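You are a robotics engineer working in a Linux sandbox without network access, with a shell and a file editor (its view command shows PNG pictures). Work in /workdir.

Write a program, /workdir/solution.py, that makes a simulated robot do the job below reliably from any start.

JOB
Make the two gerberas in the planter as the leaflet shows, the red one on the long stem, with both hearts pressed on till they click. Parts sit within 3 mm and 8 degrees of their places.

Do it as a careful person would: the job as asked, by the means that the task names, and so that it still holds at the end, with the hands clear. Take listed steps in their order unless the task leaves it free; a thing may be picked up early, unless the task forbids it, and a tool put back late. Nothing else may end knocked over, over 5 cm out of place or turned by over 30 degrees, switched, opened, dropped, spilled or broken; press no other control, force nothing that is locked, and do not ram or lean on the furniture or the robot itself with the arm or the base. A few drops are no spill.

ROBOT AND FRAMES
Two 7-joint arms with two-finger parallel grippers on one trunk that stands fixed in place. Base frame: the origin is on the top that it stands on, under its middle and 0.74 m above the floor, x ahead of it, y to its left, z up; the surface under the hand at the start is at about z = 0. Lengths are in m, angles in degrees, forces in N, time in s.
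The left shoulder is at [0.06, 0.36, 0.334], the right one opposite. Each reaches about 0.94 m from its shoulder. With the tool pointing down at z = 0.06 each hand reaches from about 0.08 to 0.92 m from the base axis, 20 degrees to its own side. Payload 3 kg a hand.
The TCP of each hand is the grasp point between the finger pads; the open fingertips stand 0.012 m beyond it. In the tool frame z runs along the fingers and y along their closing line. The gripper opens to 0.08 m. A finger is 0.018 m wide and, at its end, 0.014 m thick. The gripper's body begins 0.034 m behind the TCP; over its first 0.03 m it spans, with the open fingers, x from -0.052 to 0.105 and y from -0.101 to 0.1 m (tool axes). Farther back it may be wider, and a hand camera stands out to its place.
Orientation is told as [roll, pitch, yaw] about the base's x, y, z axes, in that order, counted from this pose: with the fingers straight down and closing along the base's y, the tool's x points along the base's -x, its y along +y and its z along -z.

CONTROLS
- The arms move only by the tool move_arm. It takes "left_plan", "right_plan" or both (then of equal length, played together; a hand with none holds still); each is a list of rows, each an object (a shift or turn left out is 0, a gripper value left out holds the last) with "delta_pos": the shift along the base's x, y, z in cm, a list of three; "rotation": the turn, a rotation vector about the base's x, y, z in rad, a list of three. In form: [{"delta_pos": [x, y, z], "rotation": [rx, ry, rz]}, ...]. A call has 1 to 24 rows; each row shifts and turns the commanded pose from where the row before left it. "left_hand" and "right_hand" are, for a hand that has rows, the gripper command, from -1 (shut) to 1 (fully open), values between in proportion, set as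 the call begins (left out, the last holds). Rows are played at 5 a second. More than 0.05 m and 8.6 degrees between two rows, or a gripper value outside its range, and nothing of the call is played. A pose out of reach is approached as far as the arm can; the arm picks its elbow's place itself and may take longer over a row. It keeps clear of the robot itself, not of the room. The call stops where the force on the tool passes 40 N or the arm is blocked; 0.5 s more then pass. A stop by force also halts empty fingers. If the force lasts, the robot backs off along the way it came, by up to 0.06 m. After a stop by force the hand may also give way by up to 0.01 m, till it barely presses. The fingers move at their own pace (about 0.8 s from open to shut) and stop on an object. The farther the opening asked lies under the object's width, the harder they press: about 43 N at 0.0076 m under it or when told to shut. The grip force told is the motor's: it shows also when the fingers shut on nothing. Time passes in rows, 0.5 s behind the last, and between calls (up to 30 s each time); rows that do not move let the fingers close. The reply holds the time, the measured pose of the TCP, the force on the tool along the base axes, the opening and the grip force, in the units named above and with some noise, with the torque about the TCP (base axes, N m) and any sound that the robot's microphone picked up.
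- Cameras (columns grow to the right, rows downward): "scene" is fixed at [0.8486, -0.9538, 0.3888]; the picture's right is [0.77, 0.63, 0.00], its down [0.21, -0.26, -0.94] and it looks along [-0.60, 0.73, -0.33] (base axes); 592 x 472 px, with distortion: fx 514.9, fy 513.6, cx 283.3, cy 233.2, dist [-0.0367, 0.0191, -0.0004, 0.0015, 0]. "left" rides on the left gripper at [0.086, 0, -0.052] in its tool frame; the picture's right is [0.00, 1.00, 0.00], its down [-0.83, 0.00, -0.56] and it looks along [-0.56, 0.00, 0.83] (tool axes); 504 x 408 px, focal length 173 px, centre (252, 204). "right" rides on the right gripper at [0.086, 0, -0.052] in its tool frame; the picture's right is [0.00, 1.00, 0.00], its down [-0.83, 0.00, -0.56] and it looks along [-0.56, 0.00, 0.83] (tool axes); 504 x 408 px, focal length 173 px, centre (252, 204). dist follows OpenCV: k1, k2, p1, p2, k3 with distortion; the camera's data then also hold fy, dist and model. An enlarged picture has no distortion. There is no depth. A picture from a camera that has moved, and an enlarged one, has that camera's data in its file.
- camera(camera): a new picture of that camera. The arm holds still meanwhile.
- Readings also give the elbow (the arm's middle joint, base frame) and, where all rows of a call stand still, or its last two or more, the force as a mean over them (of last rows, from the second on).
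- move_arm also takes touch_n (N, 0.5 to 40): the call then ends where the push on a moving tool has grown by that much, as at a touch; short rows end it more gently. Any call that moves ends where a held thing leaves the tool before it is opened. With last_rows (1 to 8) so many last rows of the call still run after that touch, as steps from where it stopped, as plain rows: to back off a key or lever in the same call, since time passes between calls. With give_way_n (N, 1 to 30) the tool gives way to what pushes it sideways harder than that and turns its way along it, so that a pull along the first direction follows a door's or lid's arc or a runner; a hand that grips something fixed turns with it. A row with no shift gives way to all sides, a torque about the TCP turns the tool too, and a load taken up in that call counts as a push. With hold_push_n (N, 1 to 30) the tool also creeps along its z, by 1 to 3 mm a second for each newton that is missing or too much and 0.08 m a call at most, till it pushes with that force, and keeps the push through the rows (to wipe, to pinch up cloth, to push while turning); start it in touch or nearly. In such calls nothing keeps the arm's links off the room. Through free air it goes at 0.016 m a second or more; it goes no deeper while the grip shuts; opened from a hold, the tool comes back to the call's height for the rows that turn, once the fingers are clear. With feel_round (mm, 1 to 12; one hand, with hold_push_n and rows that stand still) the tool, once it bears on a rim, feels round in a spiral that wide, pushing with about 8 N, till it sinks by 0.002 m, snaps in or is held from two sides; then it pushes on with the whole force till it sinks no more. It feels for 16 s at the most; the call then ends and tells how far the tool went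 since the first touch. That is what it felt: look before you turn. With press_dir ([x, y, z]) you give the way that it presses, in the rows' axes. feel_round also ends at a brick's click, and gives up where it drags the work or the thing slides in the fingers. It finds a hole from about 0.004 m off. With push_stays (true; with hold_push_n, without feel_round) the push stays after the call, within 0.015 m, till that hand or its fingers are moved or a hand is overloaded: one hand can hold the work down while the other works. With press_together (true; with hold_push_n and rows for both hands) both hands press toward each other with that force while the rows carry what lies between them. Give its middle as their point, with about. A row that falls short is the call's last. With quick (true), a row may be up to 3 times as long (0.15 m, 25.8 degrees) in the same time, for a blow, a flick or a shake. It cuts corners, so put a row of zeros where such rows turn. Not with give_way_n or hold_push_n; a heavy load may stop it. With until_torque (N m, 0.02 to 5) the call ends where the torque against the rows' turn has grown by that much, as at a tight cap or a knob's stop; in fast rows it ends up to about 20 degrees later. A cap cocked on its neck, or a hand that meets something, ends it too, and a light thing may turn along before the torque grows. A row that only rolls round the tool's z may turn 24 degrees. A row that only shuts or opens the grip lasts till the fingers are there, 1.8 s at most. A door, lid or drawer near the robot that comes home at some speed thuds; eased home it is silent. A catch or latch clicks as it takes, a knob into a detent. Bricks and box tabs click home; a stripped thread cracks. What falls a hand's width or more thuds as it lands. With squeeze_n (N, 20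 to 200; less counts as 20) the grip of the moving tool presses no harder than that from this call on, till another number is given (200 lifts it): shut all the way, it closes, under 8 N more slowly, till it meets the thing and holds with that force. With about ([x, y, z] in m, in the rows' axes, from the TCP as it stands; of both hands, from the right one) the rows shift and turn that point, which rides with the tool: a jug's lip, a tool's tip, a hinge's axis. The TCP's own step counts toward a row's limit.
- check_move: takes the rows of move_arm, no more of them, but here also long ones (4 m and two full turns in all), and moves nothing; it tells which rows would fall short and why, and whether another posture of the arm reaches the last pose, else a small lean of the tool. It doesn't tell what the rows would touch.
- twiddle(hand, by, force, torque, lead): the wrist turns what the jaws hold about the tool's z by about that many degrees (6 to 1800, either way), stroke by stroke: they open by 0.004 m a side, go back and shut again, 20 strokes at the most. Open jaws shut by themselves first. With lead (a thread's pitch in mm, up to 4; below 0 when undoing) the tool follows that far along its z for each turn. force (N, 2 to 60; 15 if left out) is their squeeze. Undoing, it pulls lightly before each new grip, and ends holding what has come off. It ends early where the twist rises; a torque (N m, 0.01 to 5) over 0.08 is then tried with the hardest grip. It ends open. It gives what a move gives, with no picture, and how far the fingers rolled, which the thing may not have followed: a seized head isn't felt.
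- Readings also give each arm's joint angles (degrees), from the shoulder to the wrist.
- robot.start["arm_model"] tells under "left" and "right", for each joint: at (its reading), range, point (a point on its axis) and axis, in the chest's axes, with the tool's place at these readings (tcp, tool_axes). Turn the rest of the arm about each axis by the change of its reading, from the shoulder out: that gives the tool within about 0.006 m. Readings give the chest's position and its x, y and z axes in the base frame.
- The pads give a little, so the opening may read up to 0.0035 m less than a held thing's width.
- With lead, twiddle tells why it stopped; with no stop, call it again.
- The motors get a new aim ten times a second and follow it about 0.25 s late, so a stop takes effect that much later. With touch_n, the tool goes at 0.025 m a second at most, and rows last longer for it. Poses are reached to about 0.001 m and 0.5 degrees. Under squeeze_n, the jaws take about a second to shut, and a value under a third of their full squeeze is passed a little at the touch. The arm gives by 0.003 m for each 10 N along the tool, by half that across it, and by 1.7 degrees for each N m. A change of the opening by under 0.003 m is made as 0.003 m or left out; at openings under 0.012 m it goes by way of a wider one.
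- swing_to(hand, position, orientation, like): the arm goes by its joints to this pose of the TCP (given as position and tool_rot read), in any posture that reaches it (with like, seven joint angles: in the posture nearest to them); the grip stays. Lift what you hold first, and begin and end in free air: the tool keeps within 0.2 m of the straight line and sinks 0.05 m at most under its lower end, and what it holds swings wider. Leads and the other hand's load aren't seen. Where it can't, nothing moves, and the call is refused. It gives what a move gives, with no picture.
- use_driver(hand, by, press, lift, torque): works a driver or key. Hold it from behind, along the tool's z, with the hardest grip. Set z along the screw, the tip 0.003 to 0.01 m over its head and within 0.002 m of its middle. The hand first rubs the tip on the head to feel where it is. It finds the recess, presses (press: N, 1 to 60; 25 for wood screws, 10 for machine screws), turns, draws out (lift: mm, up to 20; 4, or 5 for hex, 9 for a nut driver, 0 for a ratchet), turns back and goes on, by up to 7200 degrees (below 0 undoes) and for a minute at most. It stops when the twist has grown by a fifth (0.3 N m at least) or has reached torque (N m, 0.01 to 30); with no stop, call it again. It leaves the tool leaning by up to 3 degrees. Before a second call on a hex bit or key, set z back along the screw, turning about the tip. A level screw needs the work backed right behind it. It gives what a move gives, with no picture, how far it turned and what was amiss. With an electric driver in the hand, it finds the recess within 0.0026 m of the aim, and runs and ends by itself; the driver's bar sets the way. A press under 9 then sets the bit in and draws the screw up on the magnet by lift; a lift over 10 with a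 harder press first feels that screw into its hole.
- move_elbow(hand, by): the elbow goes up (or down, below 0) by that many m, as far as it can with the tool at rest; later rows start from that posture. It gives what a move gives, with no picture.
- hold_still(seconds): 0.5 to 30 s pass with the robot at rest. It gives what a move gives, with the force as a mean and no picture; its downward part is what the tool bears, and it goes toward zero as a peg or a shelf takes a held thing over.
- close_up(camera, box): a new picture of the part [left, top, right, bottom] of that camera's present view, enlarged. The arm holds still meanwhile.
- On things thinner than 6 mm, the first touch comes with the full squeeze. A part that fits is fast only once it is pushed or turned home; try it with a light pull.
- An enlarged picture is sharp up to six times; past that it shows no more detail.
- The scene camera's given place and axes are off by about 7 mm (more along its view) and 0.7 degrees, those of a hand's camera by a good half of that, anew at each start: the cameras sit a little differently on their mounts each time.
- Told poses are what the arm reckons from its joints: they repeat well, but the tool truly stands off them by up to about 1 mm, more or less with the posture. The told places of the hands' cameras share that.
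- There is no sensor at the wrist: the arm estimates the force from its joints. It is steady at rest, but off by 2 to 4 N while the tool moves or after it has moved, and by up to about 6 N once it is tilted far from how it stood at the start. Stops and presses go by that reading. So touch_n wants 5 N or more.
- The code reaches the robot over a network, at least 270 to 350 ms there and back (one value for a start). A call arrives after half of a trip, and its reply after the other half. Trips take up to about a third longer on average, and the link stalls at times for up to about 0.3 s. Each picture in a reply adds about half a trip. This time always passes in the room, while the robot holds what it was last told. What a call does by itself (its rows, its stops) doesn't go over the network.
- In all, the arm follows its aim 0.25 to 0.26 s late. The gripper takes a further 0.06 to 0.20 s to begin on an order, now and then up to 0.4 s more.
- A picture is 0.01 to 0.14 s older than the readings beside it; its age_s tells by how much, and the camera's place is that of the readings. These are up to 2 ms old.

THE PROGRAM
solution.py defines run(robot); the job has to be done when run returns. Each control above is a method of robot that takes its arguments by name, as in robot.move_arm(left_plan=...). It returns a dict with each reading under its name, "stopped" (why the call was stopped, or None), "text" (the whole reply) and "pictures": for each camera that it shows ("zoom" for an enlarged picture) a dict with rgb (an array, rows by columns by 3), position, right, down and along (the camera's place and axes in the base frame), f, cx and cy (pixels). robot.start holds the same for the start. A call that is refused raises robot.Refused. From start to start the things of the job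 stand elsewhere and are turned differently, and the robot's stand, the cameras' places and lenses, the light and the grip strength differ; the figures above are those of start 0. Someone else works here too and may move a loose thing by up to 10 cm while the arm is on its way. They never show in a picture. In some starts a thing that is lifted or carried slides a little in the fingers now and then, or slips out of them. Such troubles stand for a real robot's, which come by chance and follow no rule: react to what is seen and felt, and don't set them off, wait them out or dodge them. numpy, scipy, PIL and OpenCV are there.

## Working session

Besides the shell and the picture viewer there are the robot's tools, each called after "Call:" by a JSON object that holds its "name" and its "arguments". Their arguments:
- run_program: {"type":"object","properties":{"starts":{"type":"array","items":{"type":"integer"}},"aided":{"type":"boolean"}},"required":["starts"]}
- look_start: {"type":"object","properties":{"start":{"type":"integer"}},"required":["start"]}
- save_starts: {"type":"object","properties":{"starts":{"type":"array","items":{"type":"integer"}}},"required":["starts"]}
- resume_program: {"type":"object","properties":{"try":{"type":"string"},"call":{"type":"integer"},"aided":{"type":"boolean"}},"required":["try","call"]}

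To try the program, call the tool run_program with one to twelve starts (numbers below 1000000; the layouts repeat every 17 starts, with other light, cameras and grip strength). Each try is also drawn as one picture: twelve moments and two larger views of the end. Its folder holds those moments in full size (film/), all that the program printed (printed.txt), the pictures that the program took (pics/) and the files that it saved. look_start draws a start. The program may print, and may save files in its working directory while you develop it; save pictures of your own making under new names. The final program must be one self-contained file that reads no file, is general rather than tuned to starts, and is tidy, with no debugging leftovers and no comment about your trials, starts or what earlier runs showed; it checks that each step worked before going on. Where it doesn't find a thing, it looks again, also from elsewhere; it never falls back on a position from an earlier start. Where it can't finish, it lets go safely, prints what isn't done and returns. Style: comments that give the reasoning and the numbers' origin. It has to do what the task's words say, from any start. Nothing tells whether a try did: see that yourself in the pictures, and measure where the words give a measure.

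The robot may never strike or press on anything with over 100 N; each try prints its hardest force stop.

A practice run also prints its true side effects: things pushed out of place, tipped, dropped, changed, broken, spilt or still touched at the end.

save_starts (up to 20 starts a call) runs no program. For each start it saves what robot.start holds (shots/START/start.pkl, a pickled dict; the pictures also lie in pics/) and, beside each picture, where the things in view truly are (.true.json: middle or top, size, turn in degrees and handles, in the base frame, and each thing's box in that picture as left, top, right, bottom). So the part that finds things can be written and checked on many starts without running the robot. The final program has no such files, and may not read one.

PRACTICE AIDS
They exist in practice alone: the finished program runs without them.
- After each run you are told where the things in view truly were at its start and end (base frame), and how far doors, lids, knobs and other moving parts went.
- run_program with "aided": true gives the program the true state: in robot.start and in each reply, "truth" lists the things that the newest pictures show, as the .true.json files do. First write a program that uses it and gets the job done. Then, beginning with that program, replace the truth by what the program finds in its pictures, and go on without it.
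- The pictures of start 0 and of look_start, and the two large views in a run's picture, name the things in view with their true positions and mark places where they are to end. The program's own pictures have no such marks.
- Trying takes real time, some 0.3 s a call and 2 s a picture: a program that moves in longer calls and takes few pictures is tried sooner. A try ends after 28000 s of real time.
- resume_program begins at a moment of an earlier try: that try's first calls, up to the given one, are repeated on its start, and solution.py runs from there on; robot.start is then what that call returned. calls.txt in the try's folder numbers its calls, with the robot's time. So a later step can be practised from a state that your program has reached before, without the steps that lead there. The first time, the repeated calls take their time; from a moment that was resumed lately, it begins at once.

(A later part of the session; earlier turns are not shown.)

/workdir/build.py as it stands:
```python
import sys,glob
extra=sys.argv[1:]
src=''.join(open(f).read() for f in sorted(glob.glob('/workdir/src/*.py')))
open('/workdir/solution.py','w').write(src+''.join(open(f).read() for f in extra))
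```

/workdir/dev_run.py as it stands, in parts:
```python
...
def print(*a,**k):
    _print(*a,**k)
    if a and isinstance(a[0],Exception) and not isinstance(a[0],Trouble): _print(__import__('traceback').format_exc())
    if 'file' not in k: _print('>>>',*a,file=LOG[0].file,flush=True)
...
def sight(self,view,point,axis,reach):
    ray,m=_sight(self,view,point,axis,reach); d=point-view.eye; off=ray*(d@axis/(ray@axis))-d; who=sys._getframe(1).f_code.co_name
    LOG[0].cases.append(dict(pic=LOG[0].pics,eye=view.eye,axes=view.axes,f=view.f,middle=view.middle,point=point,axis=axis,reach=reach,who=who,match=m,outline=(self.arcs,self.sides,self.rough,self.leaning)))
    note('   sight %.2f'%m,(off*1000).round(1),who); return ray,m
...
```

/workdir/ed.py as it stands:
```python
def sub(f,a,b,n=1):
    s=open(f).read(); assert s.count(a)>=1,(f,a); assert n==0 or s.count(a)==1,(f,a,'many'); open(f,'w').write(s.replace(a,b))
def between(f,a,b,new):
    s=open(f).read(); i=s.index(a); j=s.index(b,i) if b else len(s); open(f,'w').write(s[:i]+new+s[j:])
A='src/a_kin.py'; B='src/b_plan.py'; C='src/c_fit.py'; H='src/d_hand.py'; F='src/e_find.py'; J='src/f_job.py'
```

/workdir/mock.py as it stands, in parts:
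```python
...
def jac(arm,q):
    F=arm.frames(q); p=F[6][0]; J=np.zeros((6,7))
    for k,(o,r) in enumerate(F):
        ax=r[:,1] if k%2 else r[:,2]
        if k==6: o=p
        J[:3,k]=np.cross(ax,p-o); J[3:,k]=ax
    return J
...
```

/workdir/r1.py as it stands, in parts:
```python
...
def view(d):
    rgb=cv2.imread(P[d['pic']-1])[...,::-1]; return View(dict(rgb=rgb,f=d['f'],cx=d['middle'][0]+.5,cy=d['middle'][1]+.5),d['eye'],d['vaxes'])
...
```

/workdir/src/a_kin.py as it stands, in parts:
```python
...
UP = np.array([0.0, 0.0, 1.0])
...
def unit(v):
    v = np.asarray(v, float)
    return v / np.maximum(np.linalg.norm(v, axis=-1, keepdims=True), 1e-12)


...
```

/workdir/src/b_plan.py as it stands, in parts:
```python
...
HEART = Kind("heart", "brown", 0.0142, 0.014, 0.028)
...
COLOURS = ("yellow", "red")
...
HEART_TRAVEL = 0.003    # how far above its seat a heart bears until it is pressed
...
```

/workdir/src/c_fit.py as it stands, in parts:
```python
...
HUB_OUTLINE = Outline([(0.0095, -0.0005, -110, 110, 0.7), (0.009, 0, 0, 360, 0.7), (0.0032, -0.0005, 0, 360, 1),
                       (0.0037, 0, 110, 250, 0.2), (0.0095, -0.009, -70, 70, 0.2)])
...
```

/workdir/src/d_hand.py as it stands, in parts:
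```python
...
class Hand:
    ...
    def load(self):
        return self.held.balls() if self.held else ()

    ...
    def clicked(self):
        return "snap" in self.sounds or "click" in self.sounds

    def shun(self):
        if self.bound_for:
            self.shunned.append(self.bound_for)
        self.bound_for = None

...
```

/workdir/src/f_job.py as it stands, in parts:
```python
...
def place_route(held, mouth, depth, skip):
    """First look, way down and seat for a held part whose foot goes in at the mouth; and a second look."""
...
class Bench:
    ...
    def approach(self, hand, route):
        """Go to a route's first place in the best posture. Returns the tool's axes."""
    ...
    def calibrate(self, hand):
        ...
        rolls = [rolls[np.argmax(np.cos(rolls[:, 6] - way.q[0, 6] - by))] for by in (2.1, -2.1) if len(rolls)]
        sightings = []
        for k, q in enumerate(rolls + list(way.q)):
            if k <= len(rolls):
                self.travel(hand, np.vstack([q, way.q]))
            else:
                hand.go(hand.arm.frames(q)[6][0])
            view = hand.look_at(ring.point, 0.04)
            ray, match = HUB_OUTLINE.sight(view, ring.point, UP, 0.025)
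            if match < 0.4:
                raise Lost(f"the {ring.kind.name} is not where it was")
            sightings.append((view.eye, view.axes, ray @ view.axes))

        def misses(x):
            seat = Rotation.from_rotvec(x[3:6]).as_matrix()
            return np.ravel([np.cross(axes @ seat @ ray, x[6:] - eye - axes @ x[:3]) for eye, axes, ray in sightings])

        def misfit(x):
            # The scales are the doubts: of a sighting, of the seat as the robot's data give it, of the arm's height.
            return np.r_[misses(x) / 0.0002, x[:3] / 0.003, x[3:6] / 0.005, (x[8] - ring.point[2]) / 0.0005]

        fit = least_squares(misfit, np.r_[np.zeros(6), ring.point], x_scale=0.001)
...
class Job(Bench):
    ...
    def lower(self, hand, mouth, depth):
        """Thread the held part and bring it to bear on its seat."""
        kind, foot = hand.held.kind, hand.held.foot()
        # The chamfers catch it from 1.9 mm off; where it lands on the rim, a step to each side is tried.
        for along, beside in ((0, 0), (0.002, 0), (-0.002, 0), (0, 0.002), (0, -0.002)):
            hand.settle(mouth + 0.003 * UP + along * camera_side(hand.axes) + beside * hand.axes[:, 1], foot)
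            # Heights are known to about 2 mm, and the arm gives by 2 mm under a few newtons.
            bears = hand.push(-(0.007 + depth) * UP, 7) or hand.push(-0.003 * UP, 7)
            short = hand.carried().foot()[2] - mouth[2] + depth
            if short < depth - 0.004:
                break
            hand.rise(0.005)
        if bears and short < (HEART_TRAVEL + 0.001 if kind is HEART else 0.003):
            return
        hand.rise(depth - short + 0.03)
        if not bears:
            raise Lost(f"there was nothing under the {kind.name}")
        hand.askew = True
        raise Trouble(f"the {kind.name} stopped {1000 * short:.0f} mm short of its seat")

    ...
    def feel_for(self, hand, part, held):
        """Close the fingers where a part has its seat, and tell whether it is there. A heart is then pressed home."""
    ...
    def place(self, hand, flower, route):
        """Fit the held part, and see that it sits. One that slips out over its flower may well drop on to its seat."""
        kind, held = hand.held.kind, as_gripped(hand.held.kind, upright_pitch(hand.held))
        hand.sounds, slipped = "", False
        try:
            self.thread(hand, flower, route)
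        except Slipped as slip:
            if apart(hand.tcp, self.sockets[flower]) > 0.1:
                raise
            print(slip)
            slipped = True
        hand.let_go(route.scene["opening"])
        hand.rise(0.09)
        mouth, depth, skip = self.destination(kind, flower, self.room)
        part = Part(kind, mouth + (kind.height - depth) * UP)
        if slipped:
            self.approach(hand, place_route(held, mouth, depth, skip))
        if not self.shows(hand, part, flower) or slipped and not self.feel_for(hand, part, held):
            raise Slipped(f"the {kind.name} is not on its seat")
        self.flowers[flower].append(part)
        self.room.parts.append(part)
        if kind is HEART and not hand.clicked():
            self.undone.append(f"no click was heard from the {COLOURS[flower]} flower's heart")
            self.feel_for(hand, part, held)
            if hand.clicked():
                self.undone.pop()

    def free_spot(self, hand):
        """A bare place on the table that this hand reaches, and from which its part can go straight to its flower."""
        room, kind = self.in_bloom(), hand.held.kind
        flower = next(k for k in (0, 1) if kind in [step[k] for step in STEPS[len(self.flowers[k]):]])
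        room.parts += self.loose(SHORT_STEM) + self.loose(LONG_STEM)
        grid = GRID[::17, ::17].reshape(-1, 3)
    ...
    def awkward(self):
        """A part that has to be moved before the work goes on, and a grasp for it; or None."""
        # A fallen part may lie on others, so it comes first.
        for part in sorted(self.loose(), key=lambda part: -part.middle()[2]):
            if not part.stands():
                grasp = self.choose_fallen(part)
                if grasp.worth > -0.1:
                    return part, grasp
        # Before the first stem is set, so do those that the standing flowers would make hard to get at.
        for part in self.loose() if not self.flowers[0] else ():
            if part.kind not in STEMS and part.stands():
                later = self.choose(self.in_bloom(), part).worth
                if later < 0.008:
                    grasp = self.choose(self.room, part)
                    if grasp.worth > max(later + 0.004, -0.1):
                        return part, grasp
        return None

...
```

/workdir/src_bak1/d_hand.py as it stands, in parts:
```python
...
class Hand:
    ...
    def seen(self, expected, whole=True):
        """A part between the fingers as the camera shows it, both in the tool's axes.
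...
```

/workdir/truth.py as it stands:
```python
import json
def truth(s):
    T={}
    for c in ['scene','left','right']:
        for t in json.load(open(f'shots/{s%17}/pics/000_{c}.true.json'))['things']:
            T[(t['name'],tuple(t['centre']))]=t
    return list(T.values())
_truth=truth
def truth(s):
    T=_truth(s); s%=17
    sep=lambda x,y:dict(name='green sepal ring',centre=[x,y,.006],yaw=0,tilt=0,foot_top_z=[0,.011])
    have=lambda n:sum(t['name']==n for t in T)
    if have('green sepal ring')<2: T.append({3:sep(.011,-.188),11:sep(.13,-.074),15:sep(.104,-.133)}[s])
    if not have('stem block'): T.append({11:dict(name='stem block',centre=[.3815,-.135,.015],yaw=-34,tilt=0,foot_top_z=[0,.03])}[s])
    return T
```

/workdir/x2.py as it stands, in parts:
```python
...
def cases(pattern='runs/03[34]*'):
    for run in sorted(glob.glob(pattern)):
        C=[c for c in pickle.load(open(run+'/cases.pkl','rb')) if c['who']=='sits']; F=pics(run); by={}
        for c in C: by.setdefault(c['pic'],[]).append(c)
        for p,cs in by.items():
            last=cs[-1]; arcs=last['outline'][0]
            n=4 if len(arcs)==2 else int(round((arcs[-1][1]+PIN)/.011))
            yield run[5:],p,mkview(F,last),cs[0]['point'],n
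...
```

```bash
cd /workdir && cat > k8.py <<'EOF'
from mock import *
from truth import truth
D=pickle.load(open('/tmp/k7a.pkl','rb'))+pickle.load(open('/tmp/k7b.pkl','rb'))
depths=np.arange(-.02,.0201,.004)
def fit(sightings,point,prior,zs=0.0005):
    def misses(x):
        seat = Rotation.from_rotvec(x[3:6]).as_matrix()
        return np.ravel([np.cross(axes @ seat @ ray, x[6:] - eye - axes @ x[:3]) for eye, axes, ray in sightings])
    def misfit(x): return np.r_[misses(x) / 0.0002, x[:3] / prior, x[3:6] / 0.005, (x[8] - point[2]) / zs]
    f=least_squares(misfit, np.r_[np.zeros(6), point], x_scale=0.001)
    sd=np.sqrt(np.diag(np.linalg.inv(f.jac.T@f.jac)))
    return f.x,abs(misses(f.x)).max(),sd
R=[]
for run,pic,point,S in D:
    if len(S)<7: continue
    old,mo,_=fit([(e,a,r[5]) for e,a,r,m in S],point,.003)
    new,mn,sd=fit([(e,a,r[np.argmax(m)]) for e,a,r,m in S],point,np.array([.003,.003,.008]))
    # depth by scale in the close views
    est=[]
    for e,a,r,m in S[4:6]:
        i=int(np.clip(np.argmax(m),1,9)); y=m[i-1:i+2]; d=depths[i]+.004*np.clip(.5*(y[0]-y[2])/(y[0]-2*y[1]+y[2]),-1,1); est.append(-d/r[i][2]*r[i][2]**2)
    R.append((old[:6],new[:6],np.mean(est),mo,mn,min(max(m) for *_,m in S),new[8]-point[2]))
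    print(run[:3],run[-3:],'old',(1000*old[:3]).round(1),'new',(1000*new[:3]).round(1),np.degrees(new[3:6]).round(2),'scale %.1f'%(1000*np.mean(est)),'miss %.2f %.2f'%(1000*mo,1000*mn),'match %.2f'%R[-1][5],'dz %.2f'%(1000*R[-1][6]))
print('sd',(1000*sd).round(2)); N=np.array([r[1] for r in R]); print(1000*N[:,:3].std(0),np.degrees(N[:,3:].std(0)))
EOF
python3 k8.py
```

```text
033 120 old [-0.  -3.3 -6.1] new [-0.2 -3.1 -6.2] [-0.17  0.4  -0.3 ] scale -3.8 miss 0.28 0.23 match 0.74 dz 0.02
033 120 old [0.9 3.5 1.2] new [0.9 3.5 1.2] [ 0.15 -0.08 -0.16] scale -0.6 miss 0.21 0.21 match 0.80 dz -0.05
033 121 old [-3.2  4.   8.1] new [-3.1  3.4  8.1] [-0.21 -0.41 -0.04] scale 4.9 miss 0.31 0.33 match 0.69 dz -0.03
033 121 old [ 5.6 -3.4 -4.9] new [ 5.6 -3.4 -5.1] [-0.41  0.03  0.26] scale -2.0 miss 0.22 0.19 match 0.69 dz 0.04
033 122 old [3.1 2.  0.4] new [3.2 2.  0.3] [ 0.06 -0.82 -0.33] scale -0.9 miss 0.32 0.32 match 0.80 dz -0.03
033 122 old [-3.  -0.7 -9.2] new [-3.1 -0.9 -9.4] [-0.45  0.33 -0.14] scale -8.2 miss 0.32 0.32 match 0.72 dz -0.00
033 123 old [1.6 2.  0. ] new [ 1.6  2.  -0.1] [-0.03  0.18 -0.12] scale -0.8 miss 0.24 0.24 match 0.79 dz -0.03
033 123 old [-1.9  1.5 -1.2] new [-1.9  1.5 -1.3] [-0.2  -0.23 -0.04] scale -1.6 miss 0.17 0.17 match 0.71 dz -0.03
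033 124 old [ 2.7  1.6 -2. ] new [ 2.8  1.6 -2.2] [-0.   -0.18  0.16] scale -2.8 miss 0.10 0.09 match 0.72 dz -0.03
033 124 old [ 2.2 -1.  -0.8] new [ 2.2 -1.  -0.9] [-0.19 -0.17  0.23] scale -0.4 miss 0.48 0.51 match 0.79 dz 0.01
033 125 old [ 0.8  0.7 -5.5] new [ 0.6  0.9 -5.6] [-0.14 -0.04  0.06] scale -5.1 miss 0.42 0.36 match 0.65 dz -0.03
033 125 old [-0.  -2.9  5.5] new [ 0.1 -3.6  5.7] [ 0.02 -0.08  0.06] scale 7.4 miss 0.17 0.07 match 0.81 dz 0.08
034 126 old [-2.8 -2.   2.9] new [-3.  -2.2  2.8] [0.16 0.57 0.15] scale 4.4 miss 0.20 0.23 match 0.68 dz 0.04
034 126 old [-5.6  2.5 -0.5] new [-5.6  2.6 -0.6] [ 0.08  0.14 -0.  ] scale -1.6 miss 0.25 0.24 match 0.79 dz -0.04
034 127 old [ 2.2 -2.  -2.9] new [ 2.2 -2.  -3. ] [-0.15 -0.08  0.64] scale -0.8 miss 0.43 0.44 match 0.81 dz 0.02
034 127 old [ 1.4 -0.1  9.9] new [ 1.3 -1.5 10.1] [ 0.09  0.16 -0.43] scale 11.0 miss 0.29 0.21 match 0.65 dz 0.06
034 128 old [-4.  -0.8 -1.7] new [-4.1 -0.8 -1.8] [-0.25 -0.15 -0.01] scale -1.0 miss 0.27 0.26 match 0.74 dz 0.01
034 128 old [ 2.  -3.6  2.8] new [ 1.9 -4.   2.8] [-0.19 -0.02  0.14] scale 4.5 miss 0.20 0.23 match 0.79 dz 0.07
034 129 old [-3.2  2.2  2.8] new [-3.2  2.2  2.9] [ 0.08 -0.03  0.03] scale 0.5 miss 0.22 0.22 match 0.75 dz -0.02
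034 129 old [ 0.   3.9 -9.2] new [-0.4  4.4 -9.8] [ 0.13  0.22 -0.07] scale -11.7 miss 0.42 0.26 match 0.70 dz -0.11
034 130 old [ 1.7 -2.7 -7.4] new [ 1.6 -2.5 -7.9] [ 0.2  -0.07 -0.32] scale -4.8 miss 0.22 0.21 match 0.76 dz 0.01
034 130 old [-2.7 -5.8 -4.3] new [-2.6 -5.7 -4.5] [ 0.05 -0.15 -0.16] scale -1.1 miss 0.19 0.20 match 0.79 dz 0.07
034 131 old [ 2.8 -0.2  5.4] new [ 2.8 -0.7  5.4] [ 0.08 -0.06  0.1 ] scale 5.8 miss 0.23 0.28 match 0.67 dz 0.03
034 131 old [-4.5  0.3 -6.7] new [-5.   0.7 -6.8] [-0.45  0.22  0.05] scale -6.8 miss 0.35 0.37 match 0.76 dz -0.04
034 132 old [1.  1.9 3.2] new [0.9 1.7 3.2] [-0.26  0.05  0.34] scale 1.8 miss 0.21 0.21 match 0.77 dz -0.02
034 132 old [-6.8 -0.5 -0.3] new [-6.8 -0.5 -0.4] [-0.07 -0.08 -0.  ] scale 0.1 miss 0.30 0.30 match 0.72 dz 0.01
034 133 old [-2.1 -3.6 11.2] new [-1.8 -5.  10.9] [-0.33  0.29 -0.2 ] scale 12.6 miss 0.50 0.39 match 0.73 dz 0.12
034 133 old [ 1.4 -2.4 -8.3] new [ 1.3 -2.3 -8.8] [0.23 0.26 0.07] scale -5.5 miss 0.44 0.34 match 0.73 dz -0.00
034 134 old [-2.2 -0.8 -4.3] new [-2.2 -0.5 -4.3] [-0.49  0.11  0.  ] scale -3.8 miss 0.21 0.21 match 0.70 dz -0.01
034 134 old [ 0.8 -4.  -9.1] new [ 0.8 -4.1 -9.5] [-0.14  0.06  0.07] scale -5.8 miss 0.29 0.25 match 0.77 dz 0.03
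034 135 old [ 5.2 -2.7  5. ] new [ 5.3 -3.5  5. ] [-0.14  0.11  0.05] scale 6.9 miss 0.32 0.29 match 0.74 dz 0.07
034 135 old [ 0.9 -2.7  8.2] new [ 0.5 -3.8  8.4] [0.   0.19 0.05] scale 9.6 miss 0.25 0.25 match 0.74 dz 0.09
039 159 old [ 0.7  2.8 -1.9] new [ 0.5  3.  -1.9] [ 0.19  0.17 -0.44] scale -3.2 miss 0.15 0.15 match 0.63 dz -0.05
039 159 old [-1.9  4.7 -4. ] new [-1.7  4.6 -4.3] [-0.13  0.01  0.53] scale -6.2 miss 0.33 0.31 match 0.79 dz -0.08
039 176 old [0.4 0.6 0.4] new [0.4 0.6 0.4] [-0.36 -0.06 -0.18] scale 0.6 miss 0.20 0.20 match 0.71 dz -0.01
039 176 old [0.7 4.3 6.6] new [0.7 3.5 6.2] [-0.13  0.39 -0.03] scale 3.8 miss 0.38 0.18 match 0.79 dz -0.03
039 193 old [-3.2 -1.2  2.2] new [-3.2 -1.5  2.3] [-0.06  0.19  0.2 ] scale 3.5 miss 0.12 0.14 match 0.80 dz 0.03
039 193 old [ 2.6 -1.3 11.2] new [ 3.1 -2.6 11.5] [ 0.4  -0.48 -0.09] scale 12.7 miss 0.27 0.25 match 0.71 dz 0.08
037 136 old [ 4.5  3.1 -2.7] new [ 4.6  3.3 -2.8] [ 0.54 -0.02 -0.15] scale -3.9 miss 0.34 0.29 match 0.80 dz -0.06
037 136 old [-2.   0.3 -0.7] new [-2.   0.3 -0.7] [ 0.09 -0.68 -0.21] scale -0.4 miss 0.30 0.31 match 0.68 dz -0.01
037 137 old [ 4.1 -5.  -0.4] new [ 4.3 -5.3 -0.5] [ 0.13 -0.04 -0.16] scale 4.3 miss 0.20 0.25 match 0.80 dz 0.08
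037 137 old [ 0.6  2.3 -0.5] new [ 0.6  2.4 -0.6] [0.08 0.02 0.31] scale -1.3 miss 0.29 0.31 match 0.77 dz -0.04
037 138 old [ 1.   0.9 -8.1] new [ 1.3  0.6 -8.6] [-0.33 -0.03 -0.07] scale -7.8 miss 0.42 0.35 match 0.69 dz -0.04
037 138 old [1.5 1.6 2.7] new [1.5 1.5 2.8] [ 0.15 -0.04  0.19] scale 2.2 miss 0.22 0.25 match 0.60 dz -0.02
037 139 old [-1.7  0.1  3.3] new [-1.7 -0.1  3.3] [-0.16  0.05  0.09] scale 2.3 miss 0.37 0.34 match 0.65 dz 0.01
037 139 old [-0.   2.5 -1.6] new [-0.1  2.6 -1.7] [-0.07 -0.16  0.2 ] scale -2.4 miss 0.55 0.55 match 0.70 dz -0.04
037 140 old [-0.6  1.2  0.3] new [-0.6  1.2  0.3] [ 0.33 -0.36  0.44] scale -0.2 miss 0.22 0.22 match 0.79 dz -0.02
037 140 old [ 1.5  0.7 -0.6] new [ 1.5  0.7 -0.6] [ 0.16 -0.26 -0.16] scale 0.0 miss 0.25 0.25 match 0.82 dz -0.02
037 141 old [ 1.1 -0.5  9.9] new [ 1.1 -1.3  9.6] [-0.04 -0.22  0.26] scale 9.2 miss 0.25 0.28 match 0.77 dz 0.04
037 141 old [ 2.2  0.5 -4.6] new [ 1.9  0.5 -5. ] [-0.02 -0.12  0.14] scale -5.2 miss 0.20 0.14 match 0.79 dz -0.03
037 142 old [-1.9 -2.   1.9] new [-1.8 -2.1  1.9] [-0.35 -0.53 -0.05] scale 1.8 miss 0.41 0.36 match 0.73 dz 0.04
037 142 old [-0.5  1.1 -5. ] new [-0.4  1.1 -5.2] [ 0.2  -0.05 -0.38] scale -4.1 miss 0.22 0.19 match 0.79 dz -0.03
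037 143 old [ 3.9  2.  -4.1] new [ 3.9  2.1 -4.2] [ 0.3  -0.07  0.41] scale -3.6 miss 0.40 0.39 match 0.72 dz -0.05
037 143 old [-1.6 -1.1  0.8] new [-1.6 -1.1  0.9] [0.   0.04 0.29] scale 1.2 miss 0.48 0.48 match 0.78 dz 0.02
037 144 old [ 3.9  0.1 -0.6] new [ 3.9  0.1 -0.6] [ 0.11 -0.09 -0.33] scale -0.4 miss 0.40 0.40 match 0.79 dz -0.00
037 144 old [-0.6  0.2  8.4] new [-0.6 -0.9  8.3] [ 0.   -0.14  0.42] scale 8.2 miss 0.21 0.14 match 0.66 dz 0.04
037 145 old [3.4 0.2 0.4] new [3.4 0.1 0.4] [0.26 0.05 0.2 ] scale 1.9 miss 0.21 0.23 match 0.73 dz 0.00
037 145 old [-2.9  0.2 -1.7] new [-2.9  0.3 -1.8] [ 0.06 -0.03 -0.52] scale -1.6 miss 0.13 0.10 match 0.75 dz -0.01
037 146 old [ 2.9  0.2 -8.2] new [ 2.8  0.3 -7.9] [-0.25 -0.24  0.05] scale -7.5 miss 0.28 0.36 match 0.79 dz -0.03
037 146 old [ 4.  -2.9 -0.6] new [ 4.  -2.9 -0.6] [ 0.1  -0.06  0.43] scale 0.7 miss 0.34 0.34 match 0.74 dz 0.05
037 147 old [-2.  -3.8  0.4] new [-2.  -3.9  0.2] [-0.52  0.05 -0.05] scale 1.3 miss 0.19 0.22 match 0.72 dz 0.07
037 147 old [2.7 2.4 3.5] new [2.7 2.2 3.7] [-0.   -0.28 -0.13] scale 2.2 miss 0.25 0.29 match 0.78 dz -0.03
038 148 old [ 2.3 -2.  -9.1] new [ 2.8 -1.9 -9.6] [-0.24 -0.13  0.2 ] scale -7.9 miss 0.41 0.37 match 0.68 dz 0.00
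038 148 old [ 4.  -0.2  7.5] new [ 4.6 -1.   7.7] [-0.37  0.13  0.21] scale 6.9 miss 0.61 0.51 match 0.75 dz 0.05
038 149 old [-0.8 -2.9  1.6] new [-0.8 -2.8  1.7] [ 0.14 -0.33  0.05] scale 3.7 miss 0.32 0.32 match 0.75 dz 0.05
038 149 old [ 0.1 -0.6  4.5] new [-0.1 -0.6  4.7] [-0.28  0.03 -0.06] scale 4.0 miss 0.18 0.19 match 0.73 dz 0.02
038 150 old [-3.9  2.8 -3.8] new [-4.   2.8 -4.1] [ 0.26 -0.1  -0.01] scale -4.6 miss 0.29 0.29 match 0.78 dz -0.06
038 150 old [-0.6 -1.  -3.1] new [-0.7 -0.9 -3.3] [-0.48 -0.01 -0.12] scale -2.3 miss 0.24 0.26 match 0.60 dz 0.00
038 151 old [-1.5 -1.7  1.8] new [-1.6 -2.   1.8] [-0.13 -0.23  0.03] scale 3.6 miss 0.21 0.27 match 0.80 dz 0.04
038 151 old [ 4.7  2.6 -4.8] new [ 4.4  2.5 -5.2] [ 0.04 -0.24  0.02] scale -6.0 miss 0.33 0.39 match 0.76 dz -0.05
038 152 old [0.4 1.7 6.5] new [1.1 0.7 6.5] [ 0.08 -0.29 -0.15] scale 5.5 miss 0.52 0.33 match 0.74 dz 0.01
038 152 old [2.2 0.5 9.5] new [ 2.6 -0.6  9.9] [ 0.26 -0.1  -0.41] scale 9.3 miss 0.36 0.28 match 0.79 dz 0.04
038 154 old [-2.8 -3.3  1.9] new [-2.8 -3.3  2.1] [ 0.01 -0.06  0.21] scale 4.5 miss 0.33 0.28 match 0.79 dz 0.06
038 154 old [-2.9 -0.5 -2. ] new [-2.9 -0.4 -2.1] [-0.25 -0.1  -0.33] scale -2.1 miss 0.25 0.27 match 0.78 dz 0.00
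038 155 old [ 4.8  1.6 -5.4] new [ 4.8  1.4 -5.9] [-0.06  0.41  0.29] scale -5.3 miss 0.31 0.28 match 0.70 dz -0.04
038 155 old [-0.3  1.5 -2.6] new [-0.3  1.6 -2.7] [ 0.12 -0.3  -0.18] scale -3.3 miss 0.21 0.19 match 0.68 dz -0.04
038 157 old [-1.1 -2.3  2. ] new [-1.2 -2.5  2.1] [ 0.05 -0.05  0.14] scale 2.8 miss 0.31 0.31 match 0.75 dz 0.06
038 157 old [-0.6  2.5 -6.4] new [-0.5  2.5 -6.6] [ 0.34 -0.1  -0.03] scale -5.8 miss 0.35 0.31 match 0.75 dz -0.06
038 158 old [-9.3 -2.5  6.2] new [-9.3 -2.6  6.5] [-0.38  0.19 -0.27] scale 6.8 miss 0.23 0.23 match 0.77 dz 0.06
038 158 old [-2.5 -4.1 -0.1] new [-2.4 -4.1 -0.1] [-0.31  0.21 -0.02] scale 2.5 miss 0.21 0.22 match 0.78 dz 0.06
038 159 old [ 0.6  2.7 -2. ] new [ 0.4  2.9 -2.1] [ 0.18  0.13 -0.35] scale -3.2 miss 0.32 0.36 match 0.63 dz -0.05
038 159 old [-2.   4.9 -3.8] new [-1.8  4.7 -4. ] [-0.06 -0.01  0.58] scale -6.1 miss 0.15 0.13 match 0.79 dz -0.08
sd [0.34 0.45 0.54 1.31 1.27 1.59 0.11 0.11 0.5 ]
[2.86398952 2.49528074 5.22996594] [0.22612611 0.22876531 0.24292216]
```

```bash
cd /workdir && cat > ap3.py <<'EOF'
from ed import *
sub(J,'''            ray, match = HUB_OUTLINE.sight(view, ring.point, UP, 0.025)
            if match < 0.4:
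''','''            # Along its view the camera may be three times as far off, and the hub then looks too large or too small.
            places = ring.point + np.linspace(-0.016, 0.016, 9)[:, None] * unit(ring.point - view.eye)
            ray, match = max((HUB_OUTLINE.sight(view, place, UP, 0.025) for place in places), key=lambda seen: seen[1])
            if match < 0.4:
''')
sub(J,'''            return np.r_[misses(x) / 0.0002, x[:3] / 0.003, x[3:6] / 0.005, (x[8] - ring.point[2]) / 0.0005]
''','''            return np.r_[misses(x) / 0.0002, x[:3] / [0.003, 0.003, 0.006], x[3:6] / 0.005,
                         (x[8] - ring.point[2]) / 0.0005]
''')
sub(J,'''        # Before the first stem is set, so do those that the standing flowers would make hard to get at.
''','''        # Before the first stem is set, so do those that the standing flowers would make harder to get at.
        # With under 3 mm to spare a grasp may well fail, so there any chance is taken while it lasts.
''')
sub(J,"if grasp.worth > max(later + 0.004, -0.1):","if grasp.worth > (later + 0.004 if later > 0.003 else -0.1):")
EOF
PYTHONPATH=. python3 ap3.py && python3 build.py dev_truth.py dev_log.py dev_run.py && grep -n "short of its seat" -B32 -A12 runs/038_start151/log.txt | cut -c1-230
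```

```text
89-71 160s check_move left can_go<measure<pick  
90-72 162s move_arm left go<measure<pick t=125.0 [0.4759,-0.15,0.1535] [0.0,0.1,-25.0] F[-0.3,-0.3,1.3] w=0.0197 q=[50,31,1,102,0,47,26]  
91-73 163s close_up left look_at<measure<pick #33  
92-   sight 0.89 [-0.1  0.4  0. ] measure
93-74 165s move_arm left go<pick<pick t=129.0 [0.4193,-0.1232,0.1426] [0.0,0.0,-25.1] F[-1.3,0.2,2.1] w=0.0197 q=[52,24,1,116,-1,40,29]  
94-75 166s move_arm left go<pick<pick t=131.1 [0.419,-0.1233,0.1141] [0.0,0.0,-25.1] F[-1.3,-0.3,2.2] w=0.0197 q=[52,27,2,116,-1,37,29]  
95-76 167s move_arm left go<settle<pick t=132.1 [0.4187,-0.1232,0.1125] [0.0,0.0,-25.0] F[-1.3,0.8,0.6] w=0.0197 q=[52,27,2,116,-1,37,29]  
96-77 168s move_arm left go<settle<pick t=133.2 [0.4189,-0.1233,0.1139] [0.0,0.0,-25.0] F[-1.2,-1.4,-0.3] w=0.0197 q=[52,27,2,116,-1,37,29]  
97-78 169s close_up left look_at<sighted<close_on #34  
98-   sight 0.80 [ 1.  -0.3  0. ] sighted
99-79 170s move_arm left grip<close_on<pick t=135.3 [0.4189,-0.1233,0.1137] [0.0,0.0,-25.0] F[-1.3,-1.4,-0.3] w=0.0054 q=[52,27,2,116,-1,37,29]  
100-80 171s close_up left look_at<sighted<close_on #35  
101-   sight 0.69 [ 1.1 -0.3  0. ] sighted
102-81 173s move_arm left go<pick<pick t=137.6 [0.4183,-0.1227,0.2137] [0.0,0.1,-25.0] F[-0.7,1.6,1.5] w=0.0054 q=[51,17,2,114,-1,49,29]  
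103-82 174s close_up left look_at<remeasure<remeasure #36  
104-83 175s close_up left look_at<remeasure<remeasure #37  
105-84 176s close_up left look_at<remeasure<remeasure #38  
106-SLIDE [-0.   0.2 -0.4] [0.2 0.  0. ]
107-85 180s swing_to right swing<follow<rest t=141.1 [0.3334,-0.1312,0.7674] [-0.1,0.0,40.0] F[-0.7,0.0,-1.1] w=0.0799 q=[34,-9,5,57,1,131,-1] dq=6.5  
108-86 182s swing_to left swing<follow<travel t=143.7 [0.3207,-0.2118,0.2098] [0.0,0.1,-102.1] F[0.2,0.2,2.0] w=0.0054 q=[63,21,3,108,-2,50,-36] dq=2.2  
109-87 185s swing_to left swing<follow<travel t=146.3 [0.2003,-0.2779,0.205] [0.0,0.4,-179.8] F[-0.1,0.7,2.1] w=0.0054 q=[80,26,-2,102,1,52,-103] dq=1.9  
110-88 185s check_move left can_go<approach<thread  
111-89 186s close_up left look_at<measure<thread #39  
112-   sight 0.87 [-1.2  0.6  0. ] measure
113-90 188s move_arm left go<thread<place t=148.4 [0.2043,-0.2767,0.1956] [0.1,-0.1,179.8] F[-0.7,0.4,0.8] w=0.0054 q=[79,26,-2,103,1,51,-104]  
114-91 189s close_up left look_at<remeasure<remeasure #40  
115-92 190s close_up left look_at<remeasure<remeasure #41  
116-93 191s close_up left look_at<remeasure<remeasure #42  
117-SLIDE [ 0. -0. -0.] [-0.1  0.  -0. ]
118-94 193s move_arm left go<settle<lower t=151.3 [0.2044,-0.2769,0.1685] [0.1,-0.1,179.8] F[-0.7,-0.2,0.6] w=0.0054 q=[79,29,-2,103,1,48,-104]  
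119-95 196s move_arm left push<lower<lower t=154.9 [0.2045,-0.2768,0.1436] [0.1,-0.1,179.8] F[0.7,-0.8,2.3] w=0.0054 q=[78,31,-1,104,1,45,-104] stopped in row 14 (left hand): the arm was blocked (arm near the other arm); the comma
120-96 198s move_arm left go<rise<lower t=156.2 [0.204,-0.2767,0.1958] [0.1,-0.1,179.7] F[-0.5,0.0,0.2] w=0.0054 q=[78,26,0,103,0,51,-103]  {'stops so far': 1}
121:>>> the short stem stopped 10 mm short of its seat
122-97 202s swing_to left swing<follow<withdraw t=158.8 [0.1946,-0.1422,0.45] [-0.2,0.2,-178.4] F[-0.8,0.3,0.8] w=0.0054 q=[73,-8,2,110,0,78,-104] dq=1.7  {'stops so far': 1}
123-98 204s swing_to right swing<follow<rest t=160.4 [0.2886,-0.0872,0.7671] [-0.3,0.0,50.0] F[-0.3,0.6,-2.3] w=0.0799 q=[49,-9,1,57,0,131,0] dq=1.1  {'stops so far': 1}
124-99 207s swing_to left swing<follow<travel t=162.9 [0.2016,-0.2811,0.2052] [0.0,0.0,-119.9] F[0.9,-1.3,2.9] w=0.0054 q=[79,26,-1,101,1,52,-43] dq=1.3  {'stops so far': 1}
125-100 207s check_move left can_go<approach<thread  
126-101 209s close_up left look_at<measure<thread #43  
127-   sight 0.94 [-0.   0.2  0. ] measure
128-102 210s move_arm left go<thread<place t=164.9 [0.2038,-0.277,0.1957] [0.0,0.0,-120.0] F[-0.7,1.7,0.9] w=0.0054 q=[78,26,-1,102,1,51,-43]  {'stops so far': 1}
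129-103 211s close_up left look_at<remeasure<remeasure #44  
130-104 213s close_up left look_at<remeasure<remeasure #45  
131-105 214s close_up left look_at<remeasure<remeasure #46  
132-SLIDE [ 0. -0. -0.] [-0. -0. -0.]
133-106 216s move_arm left go<settle<lower t=168.0 [0.2037,-0.2769,0.1678] [0.0,0.0,-120.0] F[-0.3,0.2,2.2] w=0.0054 q=[78,29,-1,103,1,48,-43]  {'stops so far': 1}
```

```bash
cd /workdir && cat > ap4.py <<'EOF'
from ed import *
sub(J,'''        if kind is HEART and not hand.clicked():
            self.undone.append(f"no click was heard from the {COLOURS[flower]} flower's heart")
            self.feel_for(hand, part, held)
            if hand.clicked():
                self.undone.pop()
''','''        if kind is HEART and not hand.clicked():
            self.undone.append(f"no click was heard from the {COLOURS[flower]} flower's heart")
            self.feel_for(hand, part, held)
            if not hand.clicked():
                # The robot's guard may have cut the press short, so it is tried in another posture as well.
                hand.shun()
                self.approach(hand, place_route(held, mouth, depth, skip + [part]))
                self.feel_for(hand, part, held)
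            if hand.clicked():
                self.undone.pop()
''')
EOF
PYTHONPATH=. python3 ap4.py && python3 build.py dev_truth.py dev_log.py dev_run.py && cat > k9.py <<'EOF'
import pickle,glob,sys,numpy as np,collections
R=collections.defaultdict(list)
for run in sys.argv[1:]:
    try: C=pickle.load(open(run+'/cases.pkl','rb'))
    except Exception: continue
    for c in C:
        a=c['outline'][0][0][0]; nm={0.0095:'hub',0.014:'heart',0.0079:'socket',0.0018:'pin'}[a]
        if c['who'] in('measure','sighted','shows'): R[c['who'],nm].append((round(c['match'],2),run[5:8]+'/'+run[14:]+'#%d'%c['pic']))
for k,v in sorted(R.items()):
    v.sort(); print(k,len(v),'median %.2f'%v[len(v)//2][0],' '.join('%.2f:%s'%x for x in v[:9]))
EOF
python3 k9.py runs/034* runs/037* runs/038* runs/039*; grep -h "^SHORT" runs/03[4789]*/log.txt | awk '{k=$2; for(i=3;i<=NF;i++) if($i=="calls"){s=$(i-1);c=$(i+1)}; n[k]++; if(!(k in lo)||s<lo[k])lo[k]=s; if(!(k in hi)||s>hi[k])hi[k]=s; if(c>7)m[k]++} END{for(k in n)print k,n[k],lo[k],hi[k],"many calls",m[k]+0}'; grep -h "^>>>" runs/03[4789]*/log.txt | grep -v SEARCH | sed 's/left\|right/H/; s/large red\|large yellow\|small red\|small yellow\|sepal/X/' | sort | uniq -c | sort -rn | cut -c1-200
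```

```text
('measure', 'heart') 128 median 0.93 0.64:037/147#112 0.66:038/152#116 0.66:038/155#134 0.67:037/137#111 0.70:037/138#114 0.71:038/152#109 0.72:038/154#110 0.73:034/127#132 0.73:034/135#104
('measure', 'hub') 446 median 0.79 0.01:034/127#98 0.01:034/130#73 0.04:037/144#138 0.04:038/155#93 0.04:038/159#84 0.04:039/159#92 0.06:037/146#83 0.56:034/127#67 0.64:034/126#58
('measure', 'pin') 674 median 0.76 0.53:034/131#113 0.53:037/141#148 0.54:037/144#169 0.55:038/150#133 0.55:038/154#106 0.55:038/154#107 0.55:038/159#131 0.55:039/193#220 0.56:034/133#134
('measure', 'socket') 128 median 0.87 0.12:037/142#43 0.68:037/147#39 0.71:034/130#39 0.74:034/126#51 0.78:037/136#51 0.79:037/138#52 0.80:038/149#39 0.80:039/193#150 0.81:034/129#60
('shows', 'heart') 47 median 0.82 0.62:037/144#180 0.62:038/152#123 0.63:037/137#118 0.63:037/138#121 0.66:037/141#150 0.68:038/155#141 0.69:037/143#125 0.69:038/157#121 0.70:037/146#143
('shows', 'pin') 200 median 0.73 0.52:037/140#114 0.53:037/142#125 0.55:037/139#115 0.55:038/148#148 0.56:038/148#89 0.56:038/154#94 0.57:037/141#44 0.57:037/147#103 0.57:038/154#101
('sighted', 'heart') 214 median 0.74 0.40:034/128#115 0.46:037/136#136 0.51:037/136#135 0.51:038/152#122 0.53:034/135#117 0.54:037/145#133 0.58:034/127#138 0.59:037/143#124 0.59:038/157#105
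('sighted', 'hub') 685 median 0.81 0.08:037/145#91 0.34:038/148#64 0.46:038/158#90 0.48:037/141#69 0.49:039/159#118 0.53:038/158#133 0.54:034/127#119 0.54:034/127#72 0.55:037/136#89
('sighted', 'pin') 140 median 0.69 0.39:038/158#48 0.44:039/193#146 0.47:037/138#35 0.47:037/140#66 0.48:034/133#48 0.49:038/157#47 0.50:038/152#47 0.51:037/139#68 0.51:038/148#35
small 70 -1.5 2.6 many calls 0
large 70 -1.5 1.6 many calls 0
sepal 70 -1.4 1.8 many calls 0
long 35 -0.9 2.3 many calls 0
short 35 -1.3 1.2 many calls 0
heart 65 -0.8 4.0 many calls 0
     42 >>> the H hand has no room there
     31 >>> Both gerberas are made.
     17 >>> the X ring is not where it was
      7 >>> the X ring has slipped out of the fingers
      3 >>> the heart could not be fitted
      3 >>> the X ring was not found
      3 >>> Not done: the red flower lacks its heart
      1 >>> two views of the stem's tip disagree
      1 >>> the socket is not where it was
      1 >>> the short stem stopped 10 mm short of its seat
      1 >>> the heart has slipped out of the fingers
      1 >>> the fingers missed the heart
      1 >>> the fingers missed the X ring
      1 >>> the X ring is not on its seat
      1 >>> the X ring could not be fitted
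      1 >>> the H hand did not get there: stopped in row 2 (right hand): the force on the tool changed by as much as was asked; the commanded pose now lies on the row's line, as far along as the tool 
      1 >>> the H hand did not get there: stopped in row 2 (left hand): the force on the tool changed by as much as was asked; the commanded pose now lies on the row's line, as far along as the tool g
      1 >>> the H arm's swing was stopped: stopped (left hand): the held thing left the tool; the commanded pose is now the measured one
      1 >>> the H arm would meet the robot itself
      1 >>> no free way for the H arm
      1 >>> Not done: the yellow flower lacks its heart; the red flower lacks its X ring, heart
```

```bash
cd /workdir && grep -H "^SHORT heart" runs/03[34789]*/log.txt | awk '{print $3}' | sort -n | tr '\n' ' '; echo; f=$(grep -l "^SHORT heart 4.0" runs/03[4789]*/log.txt); echo $f; grep -B14 -A10 "^SHORT heart 4.0" $f | cut -c1-200; grep -h "sight 0.34" -B8 -A3 runs/038_start148/log.txt | cut -c1-200
```

```text
-0.8 -0.4 0.6 0.6 0.7 0.8 0.9 1.0 1.0 1.0 1.1 1.2 1.2 1.3 1.3 1.4 1.4 1.5 1.5 1.5 1.6 1.6 1.6 1.6 1.6 1.6 1.6 1.7 1.7 1.7 1.7 1.7 1.7 1.8 1.8 1.8 1.9 1.9 1.9 2.0 2.0 2.0 2.0 2.1 2.1 2.2 2.2 2.3 2.3 2.3 2.3 2.3 2.3 2.3 2.3 2.3 2.4 2.5 2.5 2.6 2.7 2.8 2.9 2.9 3.0 3.0 3.0 3.0 3.2 3.4 3.5 3.6 3.8 3.9 4.0 
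runs/037_start143/log.txt
420 796s check_move right can_go<approach<thread  
421 797s close_up right look_at<measure<thread #122  
   sight 0.66 [-0.2 -0.4  0. ] measure
422 797s check_move right can_go<measure<thread  
423 802s move_arm right go<measure<thread t=671.4 [0.3275,-0.2251,0.2329] [0.0,14.4,20.0] F[0.1,-0.1,-1.1] w=0.0262 q=[55,-32,-30,160,-14,64,19]  
424 803s close_up right look_at<measure<thread #123  
   sight 0.65 [0.3 0.4 0. ] measure
425 804s move_arm right go<thread<place t=673.3 [0.2844,-0.2403,0.2313] [-0.1,14.5,19.9] F[0.8,0.4,-1.5] w=0.0262 q=[53,-42,-28,167,-16,67,22]  
426 805s close_up right look_at<sighted<remeasure #124  
   sight 0.59 [-2.1 -0.9  0. ] sighted
SLIDE [-0.6  0.   2.3] [0. 0. 0.]
427 806s move_arm right go<settle<lower t=674.9 [0.2859,-0.2408,0.209] [0.0,14.5,19.9] F[-0.2,-0.6,-1.2] w=0.0262 q=[53,-38,-30,168,-17,62,21]  
428 807s move_arm right go<settle<lower t=675.9 [0.2848,-0.2407,0.2075] [0.0,14.5,20.0] F[0.6,-0.3,-1.4] w=0.0262 q=[53,-38,-30,169,-17,62,21]  
429 810s move_arm right push<lower<lower t=678.0 [0.2858,-0.2404,0.2008] [0.0,14.5,19.9] F[0.5,0.3,0.7] w=0.0262 q=[53,-37,-30,169,-17,60,21] stopped in row 6 (right hand): the force on the tool chang
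SHORT heart 4.0 calls 3 off [0.8 0.3]
430 813s move_arm right push<press_home<thread t=679.4 [0.2856,-0.2408,0.1994] [0.0,14.2,19.9] F[1.5,0.4,6.0] w=0.0262 q=[52,-37,-30,169,-17,60,21]  
431 816s move_arm right push<press_home<thread t=680.9 [0.2856,-0.24,0.1985] [0.1,14.0,19.9] F[1.6,-0.5,13.9] w=0.0262 q=[52,-37,-30,169,-17,59,21]  
432 819s move_arm right push<press_home<thread t=682.4 [0.286,-0.2402,0.1967] [0.1,14.0,19.9] F[0.9,-0.4,20.1] w=0.0262 q=[52,-36,-30,169,-17,59,21]  {'heard': 'snap'}
433 821s move_arm right go<rise<press_home t=683.4 [0.2857,-0.2407,0.1975] [0.1,14.2,19.9] F[1.5,0.9,1.1] w=0.0262 q=[52,-37,-30,169,-17,59,21]  
434 824s move_arm right go<thread<place t=684.5 [0.2854,-0.2408,0.1975] [0.0,14.3,19.9] F[1.8,1.0,1.2] w=0.0262 q=[52,-37,-30,169,-17,59,21]  
435 826s move_arm right grip<let_go<place t=685.7 [0.2844,-0.2411,0.1974] [0.0,14.8,19.9] F[1.6,0.5,-1.1] w=0.0403 q=[52,-36,-30,169,-17,60,21]  
436 827s move_arm right go<rise<place t=687.2 [0.284,-0.2404,0.2869] [0.0,14.6,19.9] F[0.2,0.1,-1.4] w=0.0403 q=[52,-47,-24,161,-14,78,22]  
437 828s close_up right look_at<shows<place #125  
   sight 0.69 [0.2 0.1 0. ] shows
438 829s swing_to right swing<follow<rest t=689.8 [0.3864,-0.2525,0.4794] [-2.5,8.8,13.7] F[0.9,-0.5,-1.8] w=0.0403 q=[42,-34,-16,127,-9,96,15] dq=0.3  
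153 297s close_up right look_at<measure<thread #62  
   sight 0.68 [0.7 0.  0. ] measure
154 298s check_move right can_go<measure<thread  
155 303s move_arm right go<measure<thread t=237.4 [0.3621,0.2652,0.1975] [0.0,0.0,40.1] F[0.6,0.3,0.9] w=0.017 q=[63,33,2,91,-1,56,25]  
156 305s close_up right look_at<measure<thread #63  
   sight 0.73 [ 0.8 -0.1  0. ] measure
157 307s move_arm right go<thread<place t=239.9 [0.3182,0.2281,0.1961] [0.0,0.0,40.1] F[0.7,-0.6,1.0] w=0.017 q=[64,25,3,105,-2,50,27]  
158 308s close_up right look_at<sighted<remeasure #64  
   sight 0.34 [-3.2 -2.3  0. ] sighted
SLIDE [0.  0.  2.6] [0. 0. 0.]
159 310s move_arm right go<settle<lower t=241.4 [0.3175,0.2269,0.1733] [0.0,0.0,40.1] F[0.4,-0.8,1.7] w=0.017 q=[64,26,3,106,-2,47,27]  
160 316s move_arm right push<lower<lower t=247.2 [0.3176,0.2265,0.13] [0.0,0.0,40.1] F[0.2,0.5,2.6] w=0.017 q=[64,31,3,107,-2,43,28] stopped in row 24 (right hand): the force on the tool changed by as
```

```bash
cd /workdir && PYTHONPATH=. python3 - <<'EOF'
from ed import *
sub(J,"if short < depth - 0.004:","if short < depth - 0.0035:")
sub(J,"short < (HEART_TRAVEL + 0.001 if kind is HEART else 0.003)","short < (HEART_TRAVEL + 0.0015 if kind is HEART else 0.003)")
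EOF
python3 build.py dev_truth.py dev_log.py dev_run.py
```

```text
(no output)
```

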